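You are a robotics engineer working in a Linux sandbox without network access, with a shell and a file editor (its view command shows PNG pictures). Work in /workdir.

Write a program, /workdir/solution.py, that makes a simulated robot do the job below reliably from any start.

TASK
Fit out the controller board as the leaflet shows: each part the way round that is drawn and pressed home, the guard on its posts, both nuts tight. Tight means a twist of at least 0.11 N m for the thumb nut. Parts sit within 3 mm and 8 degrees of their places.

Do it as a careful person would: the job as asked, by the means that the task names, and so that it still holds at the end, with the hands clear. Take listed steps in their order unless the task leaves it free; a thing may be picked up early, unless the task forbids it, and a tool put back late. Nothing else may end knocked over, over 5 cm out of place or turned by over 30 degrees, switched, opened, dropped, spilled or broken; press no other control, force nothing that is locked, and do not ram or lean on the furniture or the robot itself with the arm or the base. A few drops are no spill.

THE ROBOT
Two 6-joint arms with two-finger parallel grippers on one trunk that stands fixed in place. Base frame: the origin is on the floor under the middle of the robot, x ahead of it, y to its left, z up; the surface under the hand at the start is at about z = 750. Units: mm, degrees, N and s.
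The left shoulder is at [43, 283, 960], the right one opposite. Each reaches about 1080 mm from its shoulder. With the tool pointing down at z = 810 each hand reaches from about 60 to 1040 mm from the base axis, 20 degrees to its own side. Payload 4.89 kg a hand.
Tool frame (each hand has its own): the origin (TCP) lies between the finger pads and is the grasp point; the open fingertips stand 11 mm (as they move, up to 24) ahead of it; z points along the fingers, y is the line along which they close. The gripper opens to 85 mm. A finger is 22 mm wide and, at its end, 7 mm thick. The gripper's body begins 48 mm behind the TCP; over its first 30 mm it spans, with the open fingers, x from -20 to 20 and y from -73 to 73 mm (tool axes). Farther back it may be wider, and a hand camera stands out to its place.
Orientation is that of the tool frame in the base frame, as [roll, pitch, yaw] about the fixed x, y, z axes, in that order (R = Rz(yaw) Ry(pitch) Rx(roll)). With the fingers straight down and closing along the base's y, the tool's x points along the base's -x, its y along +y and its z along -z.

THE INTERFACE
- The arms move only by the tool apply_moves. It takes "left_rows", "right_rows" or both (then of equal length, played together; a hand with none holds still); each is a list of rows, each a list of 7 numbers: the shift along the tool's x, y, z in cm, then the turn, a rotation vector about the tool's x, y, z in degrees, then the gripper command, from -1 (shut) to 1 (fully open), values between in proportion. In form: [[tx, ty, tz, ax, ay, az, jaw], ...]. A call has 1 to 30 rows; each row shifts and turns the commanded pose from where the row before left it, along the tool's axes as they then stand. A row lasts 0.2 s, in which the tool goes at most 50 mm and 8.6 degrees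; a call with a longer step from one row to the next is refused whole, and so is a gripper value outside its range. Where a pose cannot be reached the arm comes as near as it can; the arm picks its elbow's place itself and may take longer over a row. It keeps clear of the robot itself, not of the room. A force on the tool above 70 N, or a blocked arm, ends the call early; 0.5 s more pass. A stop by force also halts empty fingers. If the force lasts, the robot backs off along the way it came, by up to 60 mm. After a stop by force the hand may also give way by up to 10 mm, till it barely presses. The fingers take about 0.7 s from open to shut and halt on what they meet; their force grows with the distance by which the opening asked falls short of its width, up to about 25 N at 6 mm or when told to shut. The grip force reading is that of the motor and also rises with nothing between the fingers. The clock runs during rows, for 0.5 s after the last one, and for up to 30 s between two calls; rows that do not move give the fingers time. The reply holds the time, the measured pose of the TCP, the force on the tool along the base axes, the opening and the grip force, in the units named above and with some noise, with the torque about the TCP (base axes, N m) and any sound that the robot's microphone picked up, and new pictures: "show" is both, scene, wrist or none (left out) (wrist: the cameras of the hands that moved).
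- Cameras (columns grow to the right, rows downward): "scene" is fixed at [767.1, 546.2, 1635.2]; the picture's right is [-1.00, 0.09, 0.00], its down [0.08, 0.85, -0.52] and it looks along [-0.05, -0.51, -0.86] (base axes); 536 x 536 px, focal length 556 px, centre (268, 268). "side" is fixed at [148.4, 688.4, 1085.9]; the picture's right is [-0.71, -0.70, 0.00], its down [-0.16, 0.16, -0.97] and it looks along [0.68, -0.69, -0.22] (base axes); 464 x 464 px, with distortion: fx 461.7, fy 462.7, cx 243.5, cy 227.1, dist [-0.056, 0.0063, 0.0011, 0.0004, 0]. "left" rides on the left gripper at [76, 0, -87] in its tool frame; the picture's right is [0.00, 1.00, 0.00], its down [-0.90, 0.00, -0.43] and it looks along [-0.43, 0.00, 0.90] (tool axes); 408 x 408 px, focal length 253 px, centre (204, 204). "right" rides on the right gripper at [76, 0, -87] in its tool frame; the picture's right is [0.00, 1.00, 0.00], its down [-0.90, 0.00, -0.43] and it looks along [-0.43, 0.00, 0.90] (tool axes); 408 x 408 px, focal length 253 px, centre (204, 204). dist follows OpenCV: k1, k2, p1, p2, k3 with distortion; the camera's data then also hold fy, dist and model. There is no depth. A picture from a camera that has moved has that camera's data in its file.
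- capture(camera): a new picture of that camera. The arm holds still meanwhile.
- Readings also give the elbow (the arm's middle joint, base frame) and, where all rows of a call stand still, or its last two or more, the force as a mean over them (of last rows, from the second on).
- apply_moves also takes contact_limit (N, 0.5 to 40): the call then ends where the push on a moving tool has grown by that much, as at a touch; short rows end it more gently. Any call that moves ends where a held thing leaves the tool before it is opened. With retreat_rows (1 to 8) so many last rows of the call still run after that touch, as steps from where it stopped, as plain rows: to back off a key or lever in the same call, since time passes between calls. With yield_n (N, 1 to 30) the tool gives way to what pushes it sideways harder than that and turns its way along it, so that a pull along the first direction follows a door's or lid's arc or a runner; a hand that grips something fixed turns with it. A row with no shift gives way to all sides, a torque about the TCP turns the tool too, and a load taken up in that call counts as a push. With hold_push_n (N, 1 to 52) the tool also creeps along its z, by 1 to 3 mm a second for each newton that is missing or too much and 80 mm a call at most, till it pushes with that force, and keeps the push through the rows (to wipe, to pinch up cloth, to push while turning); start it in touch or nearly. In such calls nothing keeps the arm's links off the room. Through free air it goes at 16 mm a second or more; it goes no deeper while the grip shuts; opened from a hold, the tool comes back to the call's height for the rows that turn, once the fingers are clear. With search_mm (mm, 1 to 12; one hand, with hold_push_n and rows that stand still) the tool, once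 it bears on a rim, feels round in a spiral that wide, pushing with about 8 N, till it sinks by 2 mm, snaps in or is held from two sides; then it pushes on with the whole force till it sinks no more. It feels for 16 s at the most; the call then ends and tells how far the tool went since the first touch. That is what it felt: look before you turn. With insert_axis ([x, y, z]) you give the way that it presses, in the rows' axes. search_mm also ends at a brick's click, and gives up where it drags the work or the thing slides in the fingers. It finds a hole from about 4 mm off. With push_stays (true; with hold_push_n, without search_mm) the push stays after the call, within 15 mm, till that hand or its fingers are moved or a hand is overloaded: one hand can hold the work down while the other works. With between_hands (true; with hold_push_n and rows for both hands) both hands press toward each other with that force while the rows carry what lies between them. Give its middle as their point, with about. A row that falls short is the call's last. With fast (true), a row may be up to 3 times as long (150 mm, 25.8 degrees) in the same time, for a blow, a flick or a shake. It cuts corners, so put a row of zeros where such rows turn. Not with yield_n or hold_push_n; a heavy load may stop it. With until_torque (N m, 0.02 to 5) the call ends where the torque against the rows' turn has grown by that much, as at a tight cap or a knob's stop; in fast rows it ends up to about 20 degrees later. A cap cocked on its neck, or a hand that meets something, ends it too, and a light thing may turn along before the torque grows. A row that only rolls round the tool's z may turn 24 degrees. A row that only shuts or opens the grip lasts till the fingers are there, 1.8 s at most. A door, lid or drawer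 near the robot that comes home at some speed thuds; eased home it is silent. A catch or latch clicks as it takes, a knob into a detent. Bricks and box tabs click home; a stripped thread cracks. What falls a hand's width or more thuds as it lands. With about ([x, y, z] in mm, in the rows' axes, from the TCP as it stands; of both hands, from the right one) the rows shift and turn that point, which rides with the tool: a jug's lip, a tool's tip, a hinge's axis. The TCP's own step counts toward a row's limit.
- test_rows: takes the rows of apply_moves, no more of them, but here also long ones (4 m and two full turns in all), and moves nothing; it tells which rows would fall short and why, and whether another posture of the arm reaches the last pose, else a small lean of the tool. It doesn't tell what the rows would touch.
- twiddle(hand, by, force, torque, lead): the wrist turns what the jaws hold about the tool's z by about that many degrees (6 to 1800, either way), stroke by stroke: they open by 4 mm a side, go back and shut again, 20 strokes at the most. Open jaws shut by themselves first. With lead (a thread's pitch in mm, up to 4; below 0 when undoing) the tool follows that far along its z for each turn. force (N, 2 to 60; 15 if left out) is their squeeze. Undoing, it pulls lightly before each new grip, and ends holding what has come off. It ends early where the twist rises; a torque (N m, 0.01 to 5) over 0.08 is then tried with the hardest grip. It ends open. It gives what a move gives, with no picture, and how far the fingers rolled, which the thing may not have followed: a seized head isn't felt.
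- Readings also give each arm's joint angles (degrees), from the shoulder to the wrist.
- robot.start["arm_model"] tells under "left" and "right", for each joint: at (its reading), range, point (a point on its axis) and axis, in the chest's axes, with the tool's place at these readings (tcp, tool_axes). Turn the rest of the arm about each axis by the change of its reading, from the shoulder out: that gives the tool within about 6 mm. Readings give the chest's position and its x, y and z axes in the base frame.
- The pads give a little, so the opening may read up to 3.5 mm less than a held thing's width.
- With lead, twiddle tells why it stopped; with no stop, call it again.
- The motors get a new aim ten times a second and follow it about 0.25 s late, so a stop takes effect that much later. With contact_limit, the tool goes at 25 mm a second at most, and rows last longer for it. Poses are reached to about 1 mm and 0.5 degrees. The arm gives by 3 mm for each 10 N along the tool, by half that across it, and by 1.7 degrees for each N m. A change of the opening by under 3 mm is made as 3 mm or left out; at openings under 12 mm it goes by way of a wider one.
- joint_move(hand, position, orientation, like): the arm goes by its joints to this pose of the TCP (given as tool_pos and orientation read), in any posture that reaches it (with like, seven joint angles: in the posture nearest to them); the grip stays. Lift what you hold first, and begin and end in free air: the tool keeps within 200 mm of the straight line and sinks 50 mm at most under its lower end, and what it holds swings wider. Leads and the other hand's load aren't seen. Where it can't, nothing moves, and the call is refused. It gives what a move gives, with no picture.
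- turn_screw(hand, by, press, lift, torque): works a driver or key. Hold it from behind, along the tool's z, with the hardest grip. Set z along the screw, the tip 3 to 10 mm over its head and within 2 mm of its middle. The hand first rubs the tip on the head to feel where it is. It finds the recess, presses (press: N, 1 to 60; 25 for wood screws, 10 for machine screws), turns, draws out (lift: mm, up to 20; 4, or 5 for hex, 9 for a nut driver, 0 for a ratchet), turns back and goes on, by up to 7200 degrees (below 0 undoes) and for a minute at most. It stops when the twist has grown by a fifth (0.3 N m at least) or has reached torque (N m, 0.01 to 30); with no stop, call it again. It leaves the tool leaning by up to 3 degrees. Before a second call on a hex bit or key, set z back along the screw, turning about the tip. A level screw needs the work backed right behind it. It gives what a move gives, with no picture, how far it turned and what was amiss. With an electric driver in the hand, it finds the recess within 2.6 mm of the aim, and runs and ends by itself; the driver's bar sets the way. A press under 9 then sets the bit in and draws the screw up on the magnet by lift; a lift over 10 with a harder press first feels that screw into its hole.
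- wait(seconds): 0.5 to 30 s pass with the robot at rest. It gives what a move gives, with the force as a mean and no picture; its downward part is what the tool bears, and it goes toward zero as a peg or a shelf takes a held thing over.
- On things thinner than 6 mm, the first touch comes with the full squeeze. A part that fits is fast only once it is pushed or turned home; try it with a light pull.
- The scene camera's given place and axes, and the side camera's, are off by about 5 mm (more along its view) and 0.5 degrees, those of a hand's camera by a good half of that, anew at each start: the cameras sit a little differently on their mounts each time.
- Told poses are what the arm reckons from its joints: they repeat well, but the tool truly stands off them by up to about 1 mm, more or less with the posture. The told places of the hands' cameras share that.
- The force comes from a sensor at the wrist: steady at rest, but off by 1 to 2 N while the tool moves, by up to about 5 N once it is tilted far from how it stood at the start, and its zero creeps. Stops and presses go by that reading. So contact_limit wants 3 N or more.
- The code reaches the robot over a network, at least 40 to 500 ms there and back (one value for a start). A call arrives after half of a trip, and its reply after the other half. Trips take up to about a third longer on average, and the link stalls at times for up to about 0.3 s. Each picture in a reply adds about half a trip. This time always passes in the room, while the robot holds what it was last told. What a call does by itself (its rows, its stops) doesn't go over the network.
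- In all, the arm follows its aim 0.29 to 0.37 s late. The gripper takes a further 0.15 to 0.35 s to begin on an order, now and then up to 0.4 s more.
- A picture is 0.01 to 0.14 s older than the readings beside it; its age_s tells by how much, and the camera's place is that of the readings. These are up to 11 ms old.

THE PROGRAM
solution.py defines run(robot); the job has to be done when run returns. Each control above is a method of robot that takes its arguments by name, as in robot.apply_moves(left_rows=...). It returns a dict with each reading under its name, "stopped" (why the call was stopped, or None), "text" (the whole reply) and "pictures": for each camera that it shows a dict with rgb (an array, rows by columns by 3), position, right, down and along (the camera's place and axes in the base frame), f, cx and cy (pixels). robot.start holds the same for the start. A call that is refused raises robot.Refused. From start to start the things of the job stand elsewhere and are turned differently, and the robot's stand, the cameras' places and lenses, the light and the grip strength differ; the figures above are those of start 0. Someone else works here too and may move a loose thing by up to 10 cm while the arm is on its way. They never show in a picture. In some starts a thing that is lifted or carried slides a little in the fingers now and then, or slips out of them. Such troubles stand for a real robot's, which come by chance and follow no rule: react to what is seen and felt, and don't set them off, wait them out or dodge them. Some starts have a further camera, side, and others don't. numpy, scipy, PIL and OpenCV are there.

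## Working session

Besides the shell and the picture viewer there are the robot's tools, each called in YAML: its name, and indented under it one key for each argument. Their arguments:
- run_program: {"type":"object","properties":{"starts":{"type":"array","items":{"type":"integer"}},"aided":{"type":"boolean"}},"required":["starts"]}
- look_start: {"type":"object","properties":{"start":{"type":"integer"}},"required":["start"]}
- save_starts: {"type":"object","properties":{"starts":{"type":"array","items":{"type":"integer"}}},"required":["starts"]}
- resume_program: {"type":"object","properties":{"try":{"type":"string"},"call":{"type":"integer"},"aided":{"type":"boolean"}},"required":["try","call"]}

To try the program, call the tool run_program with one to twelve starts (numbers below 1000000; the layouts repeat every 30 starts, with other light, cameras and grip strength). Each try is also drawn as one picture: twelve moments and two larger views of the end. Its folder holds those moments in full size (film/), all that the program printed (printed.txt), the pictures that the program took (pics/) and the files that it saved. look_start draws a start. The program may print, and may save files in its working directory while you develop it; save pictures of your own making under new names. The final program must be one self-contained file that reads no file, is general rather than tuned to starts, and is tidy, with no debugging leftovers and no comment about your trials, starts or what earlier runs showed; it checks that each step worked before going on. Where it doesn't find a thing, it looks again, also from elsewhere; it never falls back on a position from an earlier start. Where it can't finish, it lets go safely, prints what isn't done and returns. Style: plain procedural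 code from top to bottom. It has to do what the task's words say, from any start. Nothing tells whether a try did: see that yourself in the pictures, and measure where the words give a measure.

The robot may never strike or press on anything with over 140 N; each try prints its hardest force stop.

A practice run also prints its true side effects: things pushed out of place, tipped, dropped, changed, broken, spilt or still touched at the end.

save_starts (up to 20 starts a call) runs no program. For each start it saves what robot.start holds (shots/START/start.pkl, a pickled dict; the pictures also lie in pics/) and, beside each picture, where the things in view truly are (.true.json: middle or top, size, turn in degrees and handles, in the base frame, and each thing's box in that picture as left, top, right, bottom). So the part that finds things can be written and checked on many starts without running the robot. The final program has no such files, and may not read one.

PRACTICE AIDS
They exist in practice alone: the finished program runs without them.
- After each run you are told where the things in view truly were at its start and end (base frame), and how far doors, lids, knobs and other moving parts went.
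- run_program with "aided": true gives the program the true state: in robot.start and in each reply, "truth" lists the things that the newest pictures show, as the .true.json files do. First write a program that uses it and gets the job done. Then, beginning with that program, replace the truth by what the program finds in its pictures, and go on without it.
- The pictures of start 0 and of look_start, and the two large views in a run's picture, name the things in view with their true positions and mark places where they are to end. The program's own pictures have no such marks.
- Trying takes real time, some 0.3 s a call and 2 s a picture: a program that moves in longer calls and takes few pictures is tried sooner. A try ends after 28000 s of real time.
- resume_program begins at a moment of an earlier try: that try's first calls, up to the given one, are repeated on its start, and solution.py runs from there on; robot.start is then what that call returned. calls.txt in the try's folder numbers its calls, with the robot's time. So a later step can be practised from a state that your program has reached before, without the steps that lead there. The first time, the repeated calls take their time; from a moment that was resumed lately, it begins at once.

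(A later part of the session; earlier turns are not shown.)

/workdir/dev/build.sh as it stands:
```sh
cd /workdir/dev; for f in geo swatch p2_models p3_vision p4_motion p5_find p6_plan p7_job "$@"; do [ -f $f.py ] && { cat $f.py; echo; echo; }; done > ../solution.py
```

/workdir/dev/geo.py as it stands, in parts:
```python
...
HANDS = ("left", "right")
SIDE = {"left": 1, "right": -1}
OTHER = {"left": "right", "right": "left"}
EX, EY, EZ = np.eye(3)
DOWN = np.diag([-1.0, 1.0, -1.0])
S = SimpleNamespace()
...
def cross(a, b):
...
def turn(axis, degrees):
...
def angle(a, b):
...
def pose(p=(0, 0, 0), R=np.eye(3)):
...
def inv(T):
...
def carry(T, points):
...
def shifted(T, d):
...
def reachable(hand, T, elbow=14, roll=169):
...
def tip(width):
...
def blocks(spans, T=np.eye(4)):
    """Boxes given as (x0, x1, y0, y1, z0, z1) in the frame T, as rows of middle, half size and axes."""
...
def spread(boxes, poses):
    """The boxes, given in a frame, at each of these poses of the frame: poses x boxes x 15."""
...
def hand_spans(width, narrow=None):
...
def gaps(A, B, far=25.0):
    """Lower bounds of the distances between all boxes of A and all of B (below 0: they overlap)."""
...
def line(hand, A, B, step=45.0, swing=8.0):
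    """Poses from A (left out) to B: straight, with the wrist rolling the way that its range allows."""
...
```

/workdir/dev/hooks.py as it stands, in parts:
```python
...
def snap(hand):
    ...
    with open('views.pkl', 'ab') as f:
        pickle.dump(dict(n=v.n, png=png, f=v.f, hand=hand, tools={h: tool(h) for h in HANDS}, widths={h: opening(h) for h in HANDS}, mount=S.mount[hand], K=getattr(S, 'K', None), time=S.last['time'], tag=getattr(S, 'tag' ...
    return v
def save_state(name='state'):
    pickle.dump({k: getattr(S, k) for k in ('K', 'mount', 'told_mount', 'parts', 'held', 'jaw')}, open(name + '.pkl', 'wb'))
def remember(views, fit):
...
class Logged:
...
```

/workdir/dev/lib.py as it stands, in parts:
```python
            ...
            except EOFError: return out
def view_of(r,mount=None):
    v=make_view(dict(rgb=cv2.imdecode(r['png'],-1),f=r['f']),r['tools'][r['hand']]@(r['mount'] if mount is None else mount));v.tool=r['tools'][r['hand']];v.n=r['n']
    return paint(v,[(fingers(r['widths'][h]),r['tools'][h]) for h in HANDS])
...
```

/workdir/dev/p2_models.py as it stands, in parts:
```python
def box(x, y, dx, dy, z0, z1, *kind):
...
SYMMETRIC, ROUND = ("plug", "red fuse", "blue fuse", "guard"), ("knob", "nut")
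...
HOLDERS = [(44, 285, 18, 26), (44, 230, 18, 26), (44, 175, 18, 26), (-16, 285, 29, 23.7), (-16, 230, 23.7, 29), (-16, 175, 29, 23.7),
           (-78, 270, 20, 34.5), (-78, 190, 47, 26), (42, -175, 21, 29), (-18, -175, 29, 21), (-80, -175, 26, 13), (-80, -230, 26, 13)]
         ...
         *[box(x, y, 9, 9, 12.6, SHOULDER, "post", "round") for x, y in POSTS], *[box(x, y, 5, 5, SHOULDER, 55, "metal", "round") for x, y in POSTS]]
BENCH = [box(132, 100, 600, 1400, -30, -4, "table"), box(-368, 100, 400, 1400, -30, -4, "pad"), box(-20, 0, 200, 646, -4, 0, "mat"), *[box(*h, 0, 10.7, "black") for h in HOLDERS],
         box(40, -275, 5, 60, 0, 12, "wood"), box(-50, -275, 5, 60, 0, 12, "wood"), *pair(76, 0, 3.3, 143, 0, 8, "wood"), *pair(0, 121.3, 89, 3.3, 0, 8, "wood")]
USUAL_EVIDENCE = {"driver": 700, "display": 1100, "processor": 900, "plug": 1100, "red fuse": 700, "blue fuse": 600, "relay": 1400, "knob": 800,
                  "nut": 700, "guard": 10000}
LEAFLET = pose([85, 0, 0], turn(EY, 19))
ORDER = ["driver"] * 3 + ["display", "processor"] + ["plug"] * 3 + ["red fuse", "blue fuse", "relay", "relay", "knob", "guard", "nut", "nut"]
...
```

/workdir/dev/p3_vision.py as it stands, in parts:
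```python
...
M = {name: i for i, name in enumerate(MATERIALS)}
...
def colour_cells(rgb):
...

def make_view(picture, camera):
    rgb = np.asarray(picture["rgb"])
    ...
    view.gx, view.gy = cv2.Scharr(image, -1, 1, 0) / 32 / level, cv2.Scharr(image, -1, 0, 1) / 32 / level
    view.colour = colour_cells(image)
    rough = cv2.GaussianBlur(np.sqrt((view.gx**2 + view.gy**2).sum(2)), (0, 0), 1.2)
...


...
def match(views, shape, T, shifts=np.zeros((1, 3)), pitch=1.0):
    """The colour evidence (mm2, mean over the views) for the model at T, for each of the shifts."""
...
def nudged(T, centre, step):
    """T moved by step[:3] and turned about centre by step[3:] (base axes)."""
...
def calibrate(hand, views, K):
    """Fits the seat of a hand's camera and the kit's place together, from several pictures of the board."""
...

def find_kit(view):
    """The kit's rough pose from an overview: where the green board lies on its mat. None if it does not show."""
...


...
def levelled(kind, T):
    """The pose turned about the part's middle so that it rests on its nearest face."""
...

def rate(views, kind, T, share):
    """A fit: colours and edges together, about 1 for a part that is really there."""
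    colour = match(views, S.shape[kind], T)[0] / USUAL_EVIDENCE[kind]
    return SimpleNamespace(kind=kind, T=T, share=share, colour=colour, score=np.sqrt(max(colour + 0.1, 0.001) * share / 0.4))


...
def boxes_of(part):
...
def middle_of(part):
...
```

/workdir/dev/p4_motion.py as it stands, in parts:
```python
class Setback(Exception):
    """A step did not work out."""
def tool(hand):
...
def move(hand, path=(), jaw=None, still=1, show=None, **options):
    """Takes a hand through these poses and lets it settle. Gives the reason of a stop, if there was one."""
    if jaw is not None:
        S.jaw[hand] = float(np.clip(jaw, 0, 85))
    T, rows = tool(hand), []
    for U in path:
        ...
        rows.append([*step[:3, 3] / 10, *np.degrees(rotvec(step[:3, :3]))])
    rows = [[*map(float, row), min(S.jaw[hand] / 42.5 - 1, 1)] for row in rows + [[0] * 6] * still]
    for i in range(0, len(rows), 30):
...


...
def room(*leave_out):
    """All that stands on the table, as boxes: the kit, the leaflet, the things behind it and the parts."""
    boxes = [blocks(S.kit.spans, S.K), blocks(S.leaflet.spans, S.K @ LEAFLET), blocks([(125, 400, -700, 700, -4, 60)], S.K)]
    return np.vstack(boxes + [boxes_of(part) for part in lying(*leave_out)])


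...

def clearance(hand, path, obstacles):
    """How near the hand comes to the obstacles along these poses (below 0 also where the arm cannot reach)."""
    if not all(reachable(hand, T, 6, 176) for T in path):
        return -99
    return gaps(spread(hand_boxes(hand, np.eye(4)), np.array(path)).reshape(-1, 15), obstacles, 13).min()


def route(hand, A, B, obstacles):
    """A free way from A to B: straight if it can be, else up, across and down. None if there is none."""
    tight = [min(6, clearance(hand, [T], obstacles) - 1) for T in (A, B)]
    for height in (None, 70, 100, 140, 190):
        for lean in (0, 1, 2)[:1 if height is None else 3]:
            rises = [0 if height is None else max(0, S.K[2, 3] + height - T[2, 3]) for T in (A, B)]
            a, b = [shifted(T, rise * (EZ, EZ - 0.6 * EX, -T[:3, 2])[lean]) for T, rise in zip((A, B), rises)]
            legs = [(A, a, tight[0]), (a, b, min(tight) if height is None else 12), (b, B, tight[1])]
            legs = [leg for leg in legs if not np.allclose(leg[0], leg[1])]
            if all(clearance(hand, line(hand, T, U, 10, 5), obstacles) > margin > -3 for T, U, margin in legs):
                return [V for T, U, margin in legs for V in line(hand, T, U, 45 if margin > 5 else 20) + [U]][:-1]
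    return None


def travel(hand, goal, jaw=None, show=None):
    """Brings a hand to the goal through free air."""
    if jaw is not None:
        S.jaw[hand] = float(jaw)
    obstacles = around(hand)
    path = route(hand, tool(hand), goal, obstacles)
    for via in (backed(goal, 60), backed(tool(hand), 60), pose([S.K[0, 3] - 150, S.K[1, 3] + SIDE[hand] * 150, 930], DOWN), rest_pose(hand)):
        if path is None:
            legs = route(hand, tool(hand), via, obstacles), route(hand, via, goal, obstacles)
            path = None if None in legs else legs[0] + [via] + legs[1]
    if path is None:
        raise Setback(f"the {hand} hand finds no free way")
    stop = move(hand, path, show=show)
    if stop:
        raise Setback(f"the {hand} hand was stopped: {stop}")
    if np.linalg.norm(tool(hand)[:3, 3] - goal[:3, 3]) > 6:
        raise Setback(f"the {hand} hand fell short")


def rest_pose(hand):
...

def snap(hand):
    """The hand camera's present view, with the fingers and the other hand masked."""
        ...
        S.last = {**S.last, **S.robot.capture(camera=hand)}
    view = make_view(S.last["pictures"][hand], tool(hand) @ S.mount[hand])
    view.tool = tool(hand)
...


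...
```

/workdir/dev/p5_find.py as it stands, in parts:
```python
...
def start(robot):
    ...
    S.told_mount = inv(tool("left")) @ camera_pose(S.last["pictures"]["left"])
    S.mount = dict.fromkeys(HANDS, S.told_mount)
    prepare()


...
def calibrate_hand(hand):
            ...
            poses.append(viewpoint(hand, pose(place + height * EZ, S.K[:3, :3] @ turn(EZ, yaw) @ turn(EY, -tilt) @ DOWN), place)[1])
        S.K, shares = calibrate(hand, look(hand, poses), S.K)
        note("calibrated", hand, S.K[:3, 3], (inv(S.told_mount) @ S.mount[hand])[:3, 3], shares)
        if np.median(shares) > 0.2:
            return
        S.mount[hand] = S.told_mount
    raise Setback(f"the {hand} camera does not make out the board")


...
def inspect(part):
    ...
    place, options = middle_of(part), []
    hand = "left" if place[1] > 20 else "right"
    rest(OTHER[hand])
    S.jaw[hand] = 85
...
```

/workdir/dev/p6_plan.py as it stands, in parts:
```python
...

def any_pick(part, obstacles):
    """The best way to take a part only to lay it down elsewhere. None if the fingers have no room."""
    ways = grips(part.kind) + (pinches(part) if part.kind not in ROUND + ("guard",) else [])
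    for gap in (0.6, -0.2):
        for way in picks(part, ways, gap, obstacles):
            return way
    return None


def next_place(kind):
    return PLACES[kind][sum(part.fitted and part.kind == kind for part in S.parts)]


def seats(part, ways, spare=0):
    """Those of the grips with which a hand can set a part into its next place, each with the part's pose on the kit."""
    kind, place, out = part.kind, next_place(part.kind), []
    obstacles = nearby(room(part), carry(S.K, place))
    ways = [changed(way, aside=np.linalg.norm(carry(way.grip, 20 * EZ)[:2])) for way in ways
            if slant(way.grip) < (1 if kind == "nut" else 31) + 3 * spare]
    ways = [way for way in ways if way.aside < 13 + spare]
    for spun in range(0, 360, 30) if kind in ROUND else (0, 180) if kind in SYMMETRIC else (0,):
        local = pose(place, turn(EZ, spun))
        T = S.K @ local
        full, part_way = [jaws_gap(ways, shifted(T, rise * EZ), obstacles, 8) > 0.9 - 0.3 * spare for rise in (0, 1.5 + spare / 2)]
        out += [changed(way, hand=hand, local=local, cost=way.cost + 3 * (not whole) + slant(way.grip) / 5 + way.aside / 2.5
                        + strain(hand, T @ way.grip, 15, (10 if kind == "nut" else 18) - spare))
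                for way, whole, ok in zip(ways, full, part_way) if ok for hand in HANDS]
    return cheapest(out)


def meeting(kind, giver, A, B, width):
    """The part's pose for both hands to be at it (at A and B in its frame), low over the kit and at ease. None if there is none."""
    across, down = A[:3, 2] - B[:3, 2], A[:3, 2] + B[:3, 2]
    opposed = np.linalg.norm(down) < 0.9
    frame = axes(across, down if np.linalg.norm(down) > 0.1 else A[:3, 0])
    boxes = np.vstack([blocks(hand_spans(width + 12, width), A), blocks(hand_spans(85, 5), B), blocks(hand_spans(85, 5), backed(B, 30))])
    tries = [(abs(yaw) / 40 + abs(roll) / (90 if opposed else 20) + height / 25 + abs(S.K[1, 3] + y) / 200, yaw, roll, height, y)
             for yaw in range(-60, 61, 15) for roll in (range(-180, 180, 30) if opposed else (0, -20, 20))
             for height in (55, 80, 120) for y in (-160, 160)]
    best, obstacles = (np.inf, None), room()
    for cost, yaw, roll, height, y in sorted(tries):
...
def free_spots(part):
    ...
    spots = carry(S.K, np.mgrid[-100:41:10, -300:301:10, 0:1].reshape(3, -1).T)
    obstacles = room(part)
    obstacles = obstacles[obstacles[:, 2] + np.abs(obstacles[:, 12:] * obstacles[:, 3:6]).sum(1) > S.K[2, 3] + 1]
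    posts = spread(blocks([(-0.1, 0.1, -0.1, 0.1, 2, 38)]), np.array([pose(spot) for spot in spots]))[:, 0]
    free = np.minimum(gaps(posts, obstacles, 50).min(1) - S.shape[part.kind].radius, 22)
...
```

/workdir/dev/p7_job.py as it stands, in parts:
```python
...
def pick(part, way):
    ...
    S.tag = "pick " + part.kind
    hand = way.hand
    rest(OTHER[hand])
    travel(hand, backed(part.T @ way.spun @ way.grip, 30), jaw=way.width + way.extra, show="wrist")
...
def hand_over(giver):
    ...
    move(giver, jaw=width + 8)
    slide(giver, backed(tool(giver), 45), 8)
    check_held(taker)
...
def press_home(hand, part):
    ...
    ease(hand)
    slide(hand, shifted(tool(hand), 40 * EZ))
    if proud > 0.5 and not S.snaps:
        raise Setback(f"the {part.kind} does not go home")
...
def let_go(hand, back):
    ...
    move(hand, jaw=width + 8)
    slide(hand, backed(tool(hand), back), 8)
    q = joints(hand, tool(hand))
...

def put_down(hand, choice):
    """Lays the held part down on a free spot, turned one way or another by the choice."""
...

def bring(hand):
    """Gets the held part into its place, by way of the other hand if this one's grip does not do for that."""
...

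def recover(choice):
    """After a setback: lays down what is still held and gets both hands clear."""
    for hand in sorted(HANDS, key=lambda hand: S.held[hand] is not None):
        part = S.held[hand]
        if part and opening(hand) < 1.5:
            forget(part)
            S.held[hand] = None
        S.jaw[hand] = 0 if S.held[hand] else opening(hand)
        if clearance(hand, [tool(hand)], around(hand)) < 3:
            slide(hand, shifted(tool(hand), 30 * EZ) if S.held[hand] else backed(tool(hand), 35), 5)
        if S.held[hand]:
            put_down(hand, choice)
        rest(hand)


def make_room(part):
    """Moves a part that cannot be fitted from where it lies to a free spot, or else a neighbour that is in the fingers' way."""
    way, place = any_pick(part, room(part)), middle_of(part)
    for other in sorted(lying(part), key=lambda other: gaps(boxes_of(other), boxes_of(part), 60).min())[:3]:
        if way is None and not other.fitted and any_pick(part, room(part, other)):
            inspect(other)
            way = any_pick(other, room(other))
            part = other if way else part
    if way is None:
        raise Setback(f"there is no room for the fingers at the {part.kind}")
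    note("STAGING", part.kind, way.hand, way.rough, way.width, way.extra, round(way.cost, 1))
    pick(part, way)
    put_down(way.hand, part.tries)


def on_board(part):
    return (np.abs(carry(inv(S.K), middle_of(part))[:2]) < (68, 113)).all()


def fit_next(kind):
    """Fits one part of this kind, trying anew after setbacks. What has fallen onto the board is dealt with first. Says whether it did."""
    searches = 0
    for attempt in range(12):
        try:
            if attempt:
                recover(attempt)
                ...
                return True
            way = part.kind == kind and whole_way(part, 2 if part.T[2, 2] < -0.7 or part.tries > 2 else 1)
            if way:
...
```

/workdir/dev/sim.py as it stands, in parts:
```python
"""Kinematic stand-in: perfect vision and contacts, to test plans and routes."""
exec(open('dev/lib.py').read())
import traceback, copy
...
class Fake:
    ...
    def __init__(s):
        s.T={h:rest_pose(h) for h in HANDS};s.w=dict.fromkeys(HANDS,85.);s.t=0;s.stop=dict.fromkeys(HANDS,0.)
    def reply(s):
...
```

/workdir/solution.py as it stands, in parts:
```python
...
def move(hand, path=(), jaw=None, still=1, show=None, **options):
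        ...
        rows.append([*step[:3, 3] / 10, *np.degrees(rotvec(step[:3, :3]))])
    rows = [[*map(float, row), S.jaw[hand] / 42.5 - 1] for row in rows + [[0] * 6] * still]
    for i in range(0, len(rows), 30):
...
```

View /workdir/pics/a.png

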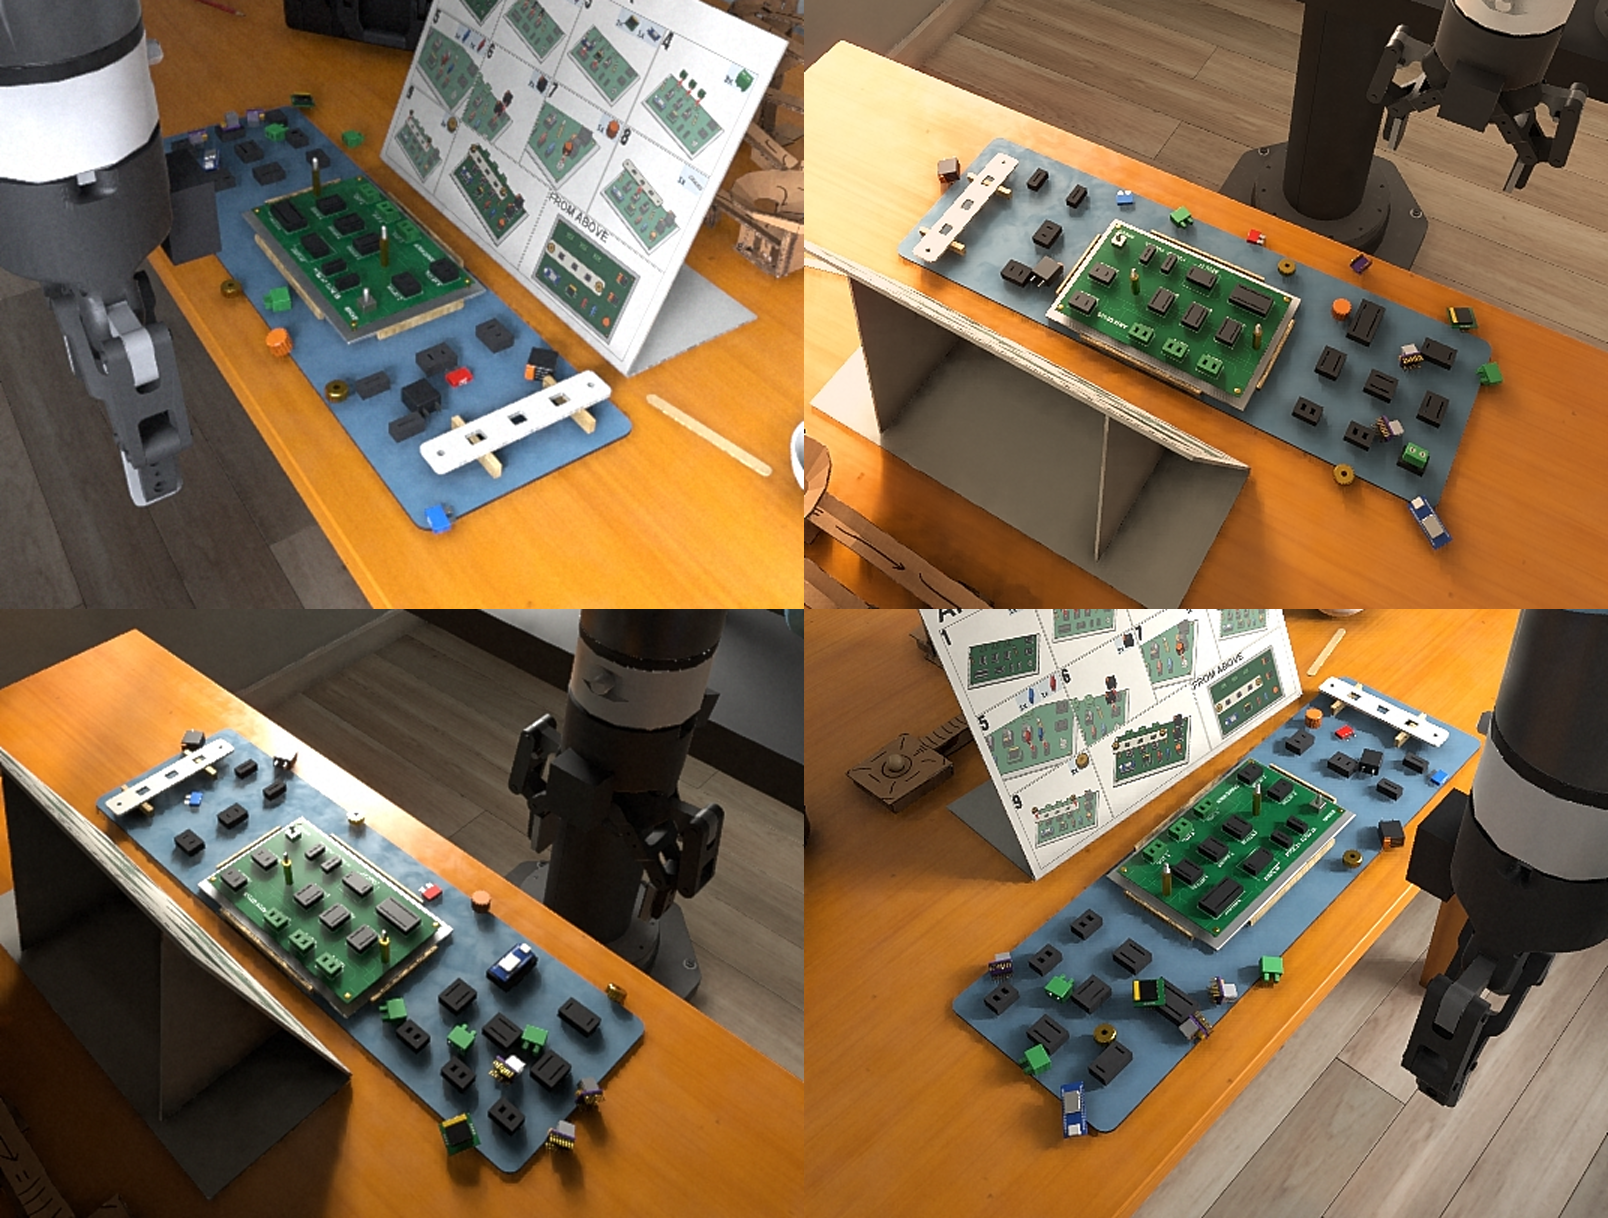

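```bash
cd /workdir; export OMP_NUM_THREADS=1; python - <<'E'
import json,glob,numpy as np,collections
np.set_printoptions(precision=0,suppress=True,linewidth=200)
D=collections.defaultdict(list)
for s in range(30):
    seen={}
    for f in glob.glob(f'shots/{s}/pics/*.true.json'):
        j=json.load(open(f));T=j['things'] if isinstance(j,dict) else j
        for t in T:
            c=t.get('centre') or t.get('top')
            if c: seen[(t['name'],tuple(c))]=t
    g=[k[1] for k in seen if k[0]=='driver guard']
    if not g: continue
    K=np.array(g[0])+(5,275,-14)
    for (n,c),t in seen.items(): D[n].append([*(np.array(c)-K),*t.get('size',[0,0,0])[:3]])
for n,v in D.items():
    v=np.array(v);print(n,len(v),'min',v.min(0)[:3],'max',v.max(0)[:3],'size',np.median(v,0)[3:])
E
```

```text
driver guard 30 min [  -5. -275.   14.] max [  -5. -275.   14.] size [166.  30.   4.]
processor module 30 min [-161.  -79.    3.] max [ 93. 358.  12.] size [45. 19. 14.]
display module 30 min [-133.  107.    3.] max [ 89. 329.  12.] size [28. 28. 15.]
driver module 90 min [-142. -147.    3.] max [ 95. 364.  17.] size [16. 21. 23.]
terminal plug 90 min [-137.  -62.    2.] max [104. 332.  15.] size [20. 12. 23.]
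red fuse 30 min [-128. -323.    0.] max [78. 64.  3.] size [ 6. 19. 19.]
blue fuse 30 min [-139. -328.   -1.] max [ 71. 153.   3.] size [ 6. 19. 19.]
relay 60 min [-130. -386.    4.] max [ 68. 147.  20.] size [23. 16. 35.]
speed knob 30 min [-126. -328.    6.] max [ 76. 241.   8.] size [20. 20. 16.]
thumb nut 60 min [-130. -236.    2.] max [ 88. 328.   6.] size [20. 20. 12.]
```

```bash
cd /workdir; export OMP_NUM_THREADS=1; python - <<'E'
import re
def sub(f,a,b,n=1):
    s=open(f).read(); assert s.count(a)>=1,(f,a); open(f,'w').write(s.replace(a,b) if n==0 else s.replace(a,b,n))
sub('dev/p2_models.py','''BENCH = [box(132, 100, 600, 1400, -30, -4, "table"), box(-368, 100, 400, 1400, -30, -4, "pad"), box(-20, 0, 200, 646, -4, 0, "mat"), *[box(*h, 0, 10.7, "black") for h in HOLDERS],''',
'''BENCH = [box(132, 100, 600, 1400, -30, -4, "table"), box(-368, 100, 400, 1400, -30, -4, "pad"),
         *[box(-20, 0, *size, -4, 0, "mat") for size in ((200, 618), (193, 633), (178, 640))], *[box(*h, 0, 10.7, "black") for h in HOLDERS],''')
sub('dev/p2_models.py','LEAFLET = pose','BEYOND = [(150, 400, -700, 700, -4, 60), (105, 150, -700, -270, -4, 0)]\nLEAFLET = pose')
sub('dev/p4_motion.py','blocks([(125, 400, -700, 700, -4, 60)], S.K)','blocks(BEYOND, S.K)')
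sub('dev/p4_motion.py','min(S.jaw[hand] / 42.5 - 1, 1)]','S.jaw[hand] / 42.5 - 1]')
sub('dev/p4_motion.py','''    if jaw is not None:
        S.jaw[hand] = float(np.clip(jaw, 0, 85))
    T, rows''','''    S.jaw[hand] = float(np.clip(S.jaw[hand] if jaw is None else jaw, 0, 85))
    T, rows''')
s=open('dev/p4_motion.py').read()
a=s.index('def clearance(');b=s.index('def snap(')
s=s[:a]+'''def clearance(hand, path, obstacles):
    """How near the hand comes to the obstacles along these poses (below 0 also where the arm cannot reach)."""
    here = tool(hand)
    if not all(reachable(hand, T, 6, 176) or np.abs((T - here) @ np.diag([200, 200, 200, 1])).max() < 21 for T in path):
        return -99
    return gaps(spread(hand_boxes(hand, np.eye(4)), np.array(path)).reshape(-1, 15), obstacles, 13).min()


def route(hand, A, B, obstacles, heights=(0, 70, 100, 140, 190)):
    """A free way from A to B: straight if it can be, else up, across and down. None if there is none."""
    tight = [min(6, clearance(hand, [T], obstacles) - 1) for T in (A, B)]
    for height in heights if min(tight) > -4 else ():
        for lean in range(3 if height else 1):
            rises = [max(0, S.K[2, 3] + height - T[2, 3]) * bool(height) for T in (A, B)]
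            a, b = [shifted(T, rise * (EZ, EZ - 0.6 * EX, -T[:3, 2])[lean]) for T, rise in zip((A, B), rises)]
            legs = [(A, a, tight[0]), (a, b, 12 if any(rises) else min(tight)), (b, B, tight[1])]
            legs = [leg for leg in legs if not np.allclose(leg[0], leg[1])]
            if all(clearance(hand, line(hand, T, U, 10, 5), obstacles) > margin for T, U, margin in legs):
                return [V for T, U, margin in legs for V in line(hand, T, U, 45 if margin > 5 else 20) + [U]][:-1]
    return None


def detour(hand, A, B, obstacles):
    """A free way from A to B through a pose of ease over the kit, feeling out a way up from either end. None if there is none."""
    hub, dice, halves = pose([S.K[0, 3] - 130, S.K[1, 3] / 2 + SIDE[hand] * 120, 930], DOWN), np.random.default_rng(int(S.last["time"])), []
    for T in (A, B):
        for attempt in range(40):
            via = nudged(T, T[:3, 3], min(attempt / 8, 1) * dice.normal([-15, 10 * SIDE[hand], 35, 0, 0, 0], [20, 20, 15, 0.15, 0.15, 0.3]))
            first = route(hand, T, via, obstacles, [0])
            second = None if first is None else route(hand, via, hub, obstacles, [0, 100, 170])
            if second is not None:
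                halves.append([T, *first, via, *second])
                break
    return halves[0][1:] + [hub] + halves[1][::-1] if len(halves) == 2 else None


def travel(hand, goal, jaw=None, show=None):
    """Brings a hand to the goal through free air."""
    S.jaw[hand] = S.jaw[hand] if jaw is None else jaw
    obstacles = around(hand)
    if opening(hand) > S.jaw[hand] + 5 and not S.held[hand] and clearance(hand, [goal], obstacles) < 7:
        move(hand, still=2)
    path = route(hand, tool(hand), goal, obstacles)
    path = detour(hand, tool(hand), goal, obstacles) if path is None else path
    if path is None:
        raise Setback(f"the {hand} hand finds no free way")
    stop = move(hand, path, show=show)
    if stop:
        raise Setback(f"the {hand} hand was stopped: {stop}")
    if np.linalg.norm(tool(hand)[:3, 3] - goal[:3, 3]) > 6:
        raise Setback(f"the {hand} hand fell short")


def withdraw(hand, distance):
    """Draws a hand back along its fingers, as far as the arm's reach allows."""
    while distance > 15 and not reachable(hand, backed(tool(hand), distance), 9, 180):
        distance -= 5
    slide(hand, backed(tool(hand), distance), 8)


def rest_pose(hand, work=(0, 0, 0)):
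    """Where a hand waits: on its own side, and well away from the place where the other one works."""
    side = SIDE[hand]
    return pose([S.K[0, 3] - 190, side * max(400 + side * S.K[1, 3] / 2, side * work[1] + 300, side * tool(OTHER[hand])[1, 3] + 250), 950], DOWN)


def rest(hand, work=(0, 0, 0)):
    goal = rest_pose(hand, work)
    off = tool(hand)[:3, 3] - goal[:3, 3]
    if max(abs(off[0]), abs(off[2]), -SIDE[hand] * off[1]) > 10:
        travel(hand, goal)


'''+s[b:]
s=s.replace('view = make_view(S.last["pictures"][hand], tool(hand) @ S.mount[hand])','view = make_view(S.last["pictures"][hand], tool(hand) @ S.mount[hand], S.gain[hand])')
open('dev/p4_motion.py','w').write(s)
sub('dev/p3_vision.py','''def make_view(picture, camera):''','''def make_view(picture, camera, gain=1):''')
sub('dev/p3_vision.py','view.colour = colour_cells(image)','view.colour = colour_cells((image + 14) * gain - 14)')
sub('dev/p3_vision.py','''def find_kit(view):''','''def white_balance(views):
    """A camera's colour gains: the sockets and holders are a neutral grey."""
    grey = np.vstack([view.rgb[cv2.erode((view.material.reshape(view.size, -1) == M["black"]).astype(np.uint8), np.ones((5, 5))) > 0] for view in views])
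    levels = np.log(grey + 14.0)
    return np.exp(np.clip(np.median(levels.mean(1, keepdims=True) - levels, 0), -0.15, 0.15)).astype(np.float32)


def find_kit(view):''')
sub('dev/p3_vision.py','''def rate(views, kind, T, share):
    """A fit: colours and edges together, about 1 for a part that is really there."""
    colour = match(views, S.shape[kind], T)[0] / USUAL_EVIDENCE[kind]
    return SimpleNamespace(kind=kind, T=T, share=share, colour=colour, score=np.sqrt(max(colour + 0.1, 0.001) * share / 0.4))''',
'''def sunk(kind, T):
    """How deep a part at T would reach into the table, the mat or the board."""
    x, y, z = carry(inv(S.K) @ T, S.shape[kind].hull).T
    floor = -4 + 4 * ((np.abs(x + 20) < 96) & (np.abs(y) < 314)) + 12.6 * ((np.abs(x) < 62) & (np.abs(y) < 107))
    return (floor - z).max()


def rate(views, kind, T, share):
    """A fit: colours and edges together, about 1 for a part that is really there."""
    colour = match(views, S.shape[kind], T)[0] / USUAL_EVIDENCE[kind]
    score = np.sqrt(max(colour + 0.1, 0.001) * share / 0.4) * np.interp(sunk(kind, T), [3, 6], [1, 0.6])
    return SimpleNamespace(kind=kind, T=T, share=share, colour=colour, score=score)''')
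sub('dev/p5_find.py','S.mount = dict.fromkeys(HANDS, S.told_mount)','S.mount, S.gain = dict.fromkeys(HANDS, S.told_mount), dict.fromkeys(HANDS, 1)')
sub('dev/p5_find.py','''        S.K, shares = calibrate(hand, look(hand, poses), S.K)
''','''        views = look(hand, poses)
        S.K, shares = calibrate(hand, views, S.K)
''')
sub('dev/p5_find.py','''        if np.median(shares) > 0.2:
            return
''','''        if np.median(shares) > 0.2:
            S.gain[hand] = white_balance([with_kit(view) for view in views])
            note("gain", S.gain[hand])
            return
''')
sub('dev/p5_find.py','''    hand = "left" if place[1] > 20 else "right"
    rest(OTHER[hand])''','''    hand = "left" if place[1] > 20 else "right"
    rest(OTHER[hand], place)''')
sub('dev/p7_job.py','''    hand = way.hand
    rest(OTHER[hand])''','''    hand = way.hand
    rest(OTHER[hand], middle_of(part))''')
sub('dev/p7_job.py','''    slide(giver, backed(tool(giver), 45), 8)''','''    withdraw(giver, 45)''')
sub('dev/p7_job.py','''    slide(hand, backed(tool(hand), back), 8)''','''    withdraw(hand, back)''')
sub('dev/hooks.py',"('K', 'mount', 'told_mount', 'parts', 'held', 'jaw')","('K', 'mount', 'told_mount', 'parts', 'held', 'jaw', 'gain')")
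sub('dev/hooks.py',"mount=S.mount[hand],","mount=S.mount[hand], gain=S.gain[hand],")
sub('dev/lib.py',"def view_of(r,mount=None):","def view_of(r,mount=None,gain=None):")
sub('dev/lib.py',"if mount is None else mount));","if mount is None else mount),r.get('gain',1) if gain is None else gain);")
sub('dev/sim.py',"s.T={h:rest_pose(h) for h in HANDS}","s.T={h:pose([S.K[0,3]-190,SIDE[h]*400+S.K[1,3]/2,950],DOWN) for h in HANDS}")
E
cat > dev/r_data.py <<'E'
def run(robot):
    try:
        start(Logged(robot))
        pickle.dump(robot.start.get('truth'), open('truth.pkl', 'wb'))
        locate_kit()
        S.tag = 'cal'
        for hand in HANDS[::-1]:
            calibrate_hand(hand)
        survey(False)
        if len(S.parts) < 16: survey(True)
        for part in sorted(S.parts, key=lambda p: middle_of(p)[1]):
            try: inspect(part)
            except Setback as e: note('SETBACK', e)
        save_state('end')
        pickle.dump(S.last.get('truth'), open('truth_end.pkl', 'wb'))
        print(len(S.parts))
    except Exception: note(traceback.format_exc()); print(traceback.format_exc()[-300:])
E
(python dev/sim.py 013_start11 013_start14 013_start8 013_start9 013_start15 013_start5 > /tmp/s1.txt 2>&1 &  python dev/sim.py 013_start3 013_start7 013_start10 013_start12 013_start13 013_start16 > /tmp/s2.txt 2>&1; wait); cat /tmp/s1.txt /tmp/s2.txt
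```

```text
Still running in the background as job /tmp/bash_jobs.1000/4fc5fffdf431 (pid 4582).
```

```bash
cat /tmp/s1.txt /tmp/s2.txt
```

```text
013_start11 [720.  50.] parts 15 t 1039 cpu 71 ok  
013_start14 [770.  -0.] parts 15 t 1111 cpu 72 ok  {'STAGING blue fuse': 1}
013_start8 [870.  -0.] parts 14 t 1135 cpu 70 ok  {'STAGING red fuse': 1}
013_start9 [770.  50.] parts 16 t 1379 cpu 122 ok  {'STAGING red fuse': 1, 'STAGING blue fuse': 1}
013_start15 [770. -50.] parts 16 t 1358 cpu 126 ok  {'STAGING driver left': 1, 'STAGING blue fuse': 1}
013_start3 [670. -50.] parts 14 t 1002 cpu 92 ok  {'STAGING red fuse': 1, 'STAGING blue fuse': 1}
013_start7 [871. -50.] parts 16 t 1376 cpu 245 FAILED ['red fuse'] {'STAGING plug left': 1, 'red fuse there is no room for the fingers at the red fuse': 12, 'STAGING blue fuse': 1, 'STAGING nut left': 1}
013_start10 [820. -51.] parts 16 t 0 cpu 102 FAILED ['nut', 'nut!there is no room to lay the nut down'] {'STAGING nut right': 1, 'nut there is no room to lay the nut down': 12}
013_start12 [720. 150.] parts 15 t 429 cpu 118 FAILED ['blue fuse', 'blue fuse!there is no room to lay the blue fuse down'] {'STAGING driver right': 1, 'STAGING driver left': 1, 'STAGING blue fuse': 1, 'blue fuse there is no room to lay the blue fuse down': 12}
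```

```bash
cd /workdir; export OMP_NUM_THREADS=1; cat > /tmp/ed.py <<'E'
def sub(f,a,b,n=1):
    s=open(f).read(); assert s.count(a)>=1,(f,a); open(f,'w').write(s.replace(a,b) if n==0 else s.replace(a,b,n))
def between(f,a,b,new):
    s=open(f).read();i=s.index(a);j=s.index(b,i+1) if b else len(s);open(f,'w').write(s[:i]+new+s[j:])
E
python - <<'E'
exec(open('/tmp/ed.py').read())
between('dev/p6_plan.py','def any_pick(','def next_place(','''def any_pick(part, obstacles):
    """The best way to take a part only to lay it down elsewhere. None if the fingers have no room."""
    ways, tilt = grips(part.kind), angle(part.T[:3, 2], EZ)
    if part.kind in ROUND and tilt > 60:
        ways = [way for way in ways if slant(way.grip) < tilt - 35]
    elif part.kind not in ROUND + ("guard",):
        ways = ways + pinches(part)
    for gap in (0.6, -0.2):
        for way in picks(part, ways, gap, obstacles):
            return way
    return None


def standing_out(boxes, height):
    return boxes[boxes[:, 2] + np.abs(boxes[:, 12:] * boxes[:, 3:6]).sum(1) > height]


def shoves(part):
    """Ways to push a part towards free room with the shut fingertips: the tool's first pose and the direction. The best first."""
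    place, hull, ways = middle_of(part), carry(part.T, S.shape[part.kind].hull), []
    obstacles = nearby(room(part), place)
    walls = np.vstack([standing_out(obstacles, hull[:, 2].min() + 2), blocks([(-300, -155, -700, 700, -4, 30)], S.K)])
    face = np.array([(x, y, tip(0)) for x in (-11, 11) for y in (-7, 7)])
    for heading in range(0, 360, 15):
        ahead = turn(EZ, heading) @ EX
        aside, starts = cross(ahead, EZ), []
        free = least_gap(boxes_of(part), np.array([pose(far * ahead + EZ) for far in (0, 3, 7, 12, 18)]), walls)
        for R in [turn(aside, lean) @ turn(EZ, heading + yaw) @ DOWN for lean in (0, 25, -25) for yaw in range(0, 360, 90)]:
            for height in (place[2] - 1, hull[:, 2].max() - 2.5):
                back = ((hull - place) @ ahead).min() - (face @ R.T @ ahead).max() - 2
                starts += [pose([*(place - tip(0) * R[:, 2] * (aside**2) + back * ahead + off * aside)[:2], height - (face @ R[2]).min()], R)
                           for off in (0, 7, -7)]
        fingers = blocks(hand_spans(1, 0))
        room_left = np.min([least_gap(fingers, np.array(starts), boxes_of(part)) + 0.5]
                           + [least_gap(fingers, pose(far * ahead) @ np.array(starts), obstacles) for far in (0, 6, 12)], 0)
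        cost = 3 * max(0, free[0] - free.min()) - free[-1]
        ways += [SimpleNamespace(hand=hand, T=T, ahead=ahead, cost=cost + 2 / gap + 0.3 * (i % 3 > 0) + slant(T) / 20 + strain(hand, T))
                 for i, (T, gap) in enumerate(zip(starts, room_left)) if gap > 0.5 for hand in HANDS]
    return cheapest(ways)


''')
sub('dev/p6_plan.py','place - tip(0) * R[:, 2] * (aside**2) + back','place + back')
sub('dev/p6_plan.py','''    obstacles = room(part)
    obstacles = obstacles[obstacles[:, 2] + np.abs(obstacles[:, 12:] * obstacles[:, 3:6]).sum(1) > S.K[2, 3] + 1]
''','''    obstacles = standing_out(room(part), S.K[2, 3] + 1)
''')
open('dev/p6_plan.py','a').write('''

def rests(hand, choice):
    """Ways to lay the held part down with room for the fingers: its pose and the tool's. The choice varies its turn. The best first."""
    part = S.held[hand]
    shape, obstacles, ways = S.shape[part.kind], room(), []
    hanging = pose(R=DOWN) @ part.in_hand
    flat, tilt = levelled(part.kind, hanging)[:3, :3], angle(hanging[:3, 2], EZ)
    if part.kind in ROUND and 55 < tilt < 145:
        flat = turn(cross(hanging[:3, 2], EZ), tilt - 90) @ hanging[:3, :3]
    yaws = 90 - np.degrees(np.arctan2(flat[1, 0], flat[0, 0])) + np.array([0, 180]) if part.kind == "guard" else range(0, 360, 30)
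    for rank, spot in enumerate(free_spots(part)[:60]):
        for yaw in yaws:
            R = S.K[:3, :3] @ turn(EZ, yaw) @ flat
            T = pose([*(spot - R @ shape.middle)[:2], spot[2] - (shape.hull @ R[2]).min()], R)
            G = T @ inv(part.in_hand)
            cost = rank * (4 if part.kind == "guard" else 0.1) + strain(hand, G, 45) + abs((yaw - 120 * choice + 180) % 360 - 180) / 60
            ways.append(SimpleNamespace(T=T, G=G, cost=cost))
    ways, fingers = cheapest(ways), blocks(hand_spans(part.width + 8, part.width))
    for rise in (3, 6, 10, 15) if ways else ():
        free = least_gap(fingers, np.array([shifted(way.G, rise * EZ) for way in ways]), obstacles)
        if free.max() > 1.5:
            return [way for way, gap in zip(ways, free) if gap > 1.5]
    return []
''')
between('dev/p7_job.py','def put_down(','def bring(','''def put_down(hand, choice, kind=None):
    """Lays the held part down on a free spot; if it is of the kind to be fitted next, so that it can be fitted from there."""
    part = S.held[hand]
    S.tag = "put down " + part.kind
    ways = rests(hand, choice)
    if not ways:
        raise Setback(f"there is no room to lay the {part.kind} down")
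    trials = ways[:2] + ways[2::len(ways) // 5 + 1] if part.kind == kind else []
    way = next((way for way in trials if whole_way(changed(part, T=way.T), 1)), ways[0])
    rest(OTHER[hand], way.T[:3, 3])
    travel(hand, shifted(way.G, 28 * EZ))
    creep(hand, shifted(way.G, -3 * EZ), 4)
    note("put down", middle_of(changed(part, T=way.T)), tool(hand)[:3, 3] - way.G[:3, 3], ways.index(way))
    part.T = way.T
    let_go(hand, 45)


''')
between('dev/p7_job.py','def recover(','def on_board(','''def recover(choice):
    """After a setback: lays down what is still held and gets both hands clear."""
    for hand in sorted(HANDS, key=lambda hand: S.held[hand] is not None):
        part = S.held[hand]
        if part and opening(hand) < 1.5:
            forget(part)
            S.held[hand] = None
        S.jaw[hand] = 0 if S.held[hand] else opening(hand)
        if clearance(hand, [tool(hand)], around(hand)) < 3:
            if S.held[hand]:
                slide(hand, shifted(tool(hand), 30 * EZ), 5)
            else:
                withdraw(hand, 35)
        if S.held[hand]:
            put_down(hand, choice)
        rest(hand)


def shove(part):
    """Pushes a part a little way towards free room."""
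    ways = shoves(part)
    if not ways:
        raise Setback(f"there is no room for the fingers at the {part.kind}")
    way = ways[min(5 * max(0, part.tries - 2), len(ways) - 1)]
    note("NUDGE", part.kind, way.hand, way.ahead, slant(way.T), round(way.cost, 1))
    rest(OTHER[way.hand], middle_of(part))
    travel(way.hand, backed(way.T, 30), jaw=0)
    if not creep(way.hand, way.T, 5):
        creep(way.hand, shifted(way.T, 14 * way.ahead), 7)
        part.T = shifted(part.T, way.ahead * max(0, (tool(way.hand) - way.T)[:3, 3] @ way.ahead - 2))
    withdraw(way.hand, 35)


def make_room(part, kind):
    """Moves a part that cannot be fitted from where it lies to a free spot, or else a neighbour that is in the fingers' way."""
    way = any_pick(part, room(part))
    for other in sorted(lying(part), key=lambda other: gaps(boxes_of(other), boxes_of(part), 60).min())[:3]:
        if way is None and not other.fitted and any_pick(part, room(part, other)):
            inspect(other)
            way = any_pick(other, room(other))
            part = other if way else part
    if way is None:
        return shove(part)
    note("STAGING", part.kind, way.hand, way.rough, way.width, way.extra, round(way.cost, 1))
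    pick(part, way)
    put_down(way.hand, part.tries, kind)


''')
sub('dev/p7_job.py','''            way = part.kind == kind and whole_way(''','''            if part.tries % 4 == 0 and kind != "guard" and not on_board(part):
                shove(part)
                continue
            way = part.kind == kind and whole_way(''')
sub('dev/p7_job.py','make_room(part)\n        except','make_room(part, kind)\n        except')
E
(KINDS="red fuse,nut" V=1 timeout 500 python dev/sim.py 013_start7 > /tmp/s1.txt 2>&1 &  KINDS="blue fuse,nut" V=1 timeout 500 python dev/sim.py 013_start10 013_start12 > /tmp/s2.txt 2>&1; wait); cat /tmp/s1.txt /tmp/s2.txt
```

```text
     0 ===== red fuse
     6 NUDGE red fuse right [-0. -1.  0.] 0.0 -4.6
    27 NUDGE red fuse right [-0.5  -0.87  0.  ] 25.000000000000004 -4.3
    57 STAGING relay right False 22.6 10 5.6
    83 put down [770.81  49.75 762.28] [ 0.  0. -3.] 0
    96 NUDGE red fuse right [1. 0. 0.] 0.0 -6.4
   123 STAGING red fuse right True 21.0 10 13.4
   146 put down [ 860.63 -270.29  757.33] [ 0.  0. -3.] 0
   160 plan red fuse right 19.0 10 [ 0. -1.  0.] [ 0.   -1.74 -5.95] 12.7
   186 take 5.5 [ 0.26  0.   -0.97] [3.89 0.   6.98] 10.1
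   220 SETBACK UNREACHABLE ROW left [830.74 -78.28 842.27] None seat red fuse
   220 SETBACK UNREACHABLE ROW left [830.74 -78.28 852.27] None seat red fuse
   220 SETBACK UNREACHABLE ROW left [830.74 -78.28 852.27] None seat red fuse
   222 SETBACK UNREACHABLE ROW left [830.74 -78.28 852.27] None seat red fuse
   223 ===== nut
   235 plan nut left 19.4 10 [ 0. -0. -1.] [ 0.  -0.   6.6] 19.5
   435 ===== nut
   442 STAGING nut left False 19.4 10 6.8
   466 put down [810.84  99.73 760.68] [ 0.  0. -3.] 0
   482 plan nut right 19.4 10 [ 0. -0. -1.] [ 0.  -0.   1.8] 14.0
013_start7 [871. -50.] parts 16 t 683 cpu 82 ok  {'NUDGE red fuse': 3, 'STAGING relay right': 1, 'STAGING red fuse': 1, 'UNREACHABLE ROW left [830.74 -78.28 842.27] None seat red fuse': 1, 'UNREACHABLE ROW left [830.74 -78.28 852.27] None seat red fuse': 3, 'STAGING nut left': 1}
     0 ===== blue fuse
     7 plan blue fuse left 19.0 10 [ 0. -1.  0.] [ 0.   -1.24 -5.95] 14.1
    41 take 5.5 [ 0.  0. -1.] [-0.    0.    6.98] 6.4
    78 ===== nut
    85 plan nut left 19.4 10 [ 0.  0. -1.] [0.  0.  3.3] 13.4
   285 ===== nut
   296 STAGING nut right False 19.4 3.5 20.2
   324 put down [719.46  49.36 762.92] [ 0.  0. -3.] 0
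   338 STAGING nut right False 19.4 10 11.0
   365 put down [ 719.65 -150.64  759.43] [ 0.  0. -3.] 0
   380 plan nut right 19.4 10 [ 0.  0. -1.] [0.  0.  3.3] 12.4
013_start10 [820. -51.] parts 16 t 579 cpu 70 ok  {'STAGING nut right': 2}
     0 ===== blue fuse
     8 STAGING blue fuse right False 19.0 10 10.3
    36 put down [619.94  29.93 756.76] [-0.  0. -3.] 0
    51 plan blue fuse left 19.0 10 [ 0. -1.  0.] [ 0.   -1.74 -5.95] 12.6
    81 take 5.5 [ 0.  0. -1.] [-0.    0.    6.98] 6.5
   118 ===== nut
   127 plan nut left 19.4 6.5 [ 0.  0. -1.] [0.  0.  3.3] 15.3
013_start12 [720. 150.] parts 15 t 324 cpu 19 ok  {'STAGING blue fuse': 1}
```

```bash
cd /workdir; export OMP_NUM_THREADS=1; python - <<'E'
exec(open('/tmp/ed.py').read())
sub('dev/p7_job.py','    slide(hand, shifted(tool(hand), 40 * EZ))\n','    withdraw(hand, 40)\n')
E
bash dev/build.sh hooks r_data; python dev/undef.py
```

```text
unused ['fit_next', 'sounds', 'run', 'os', 'ALWAYS_PRESS']
```

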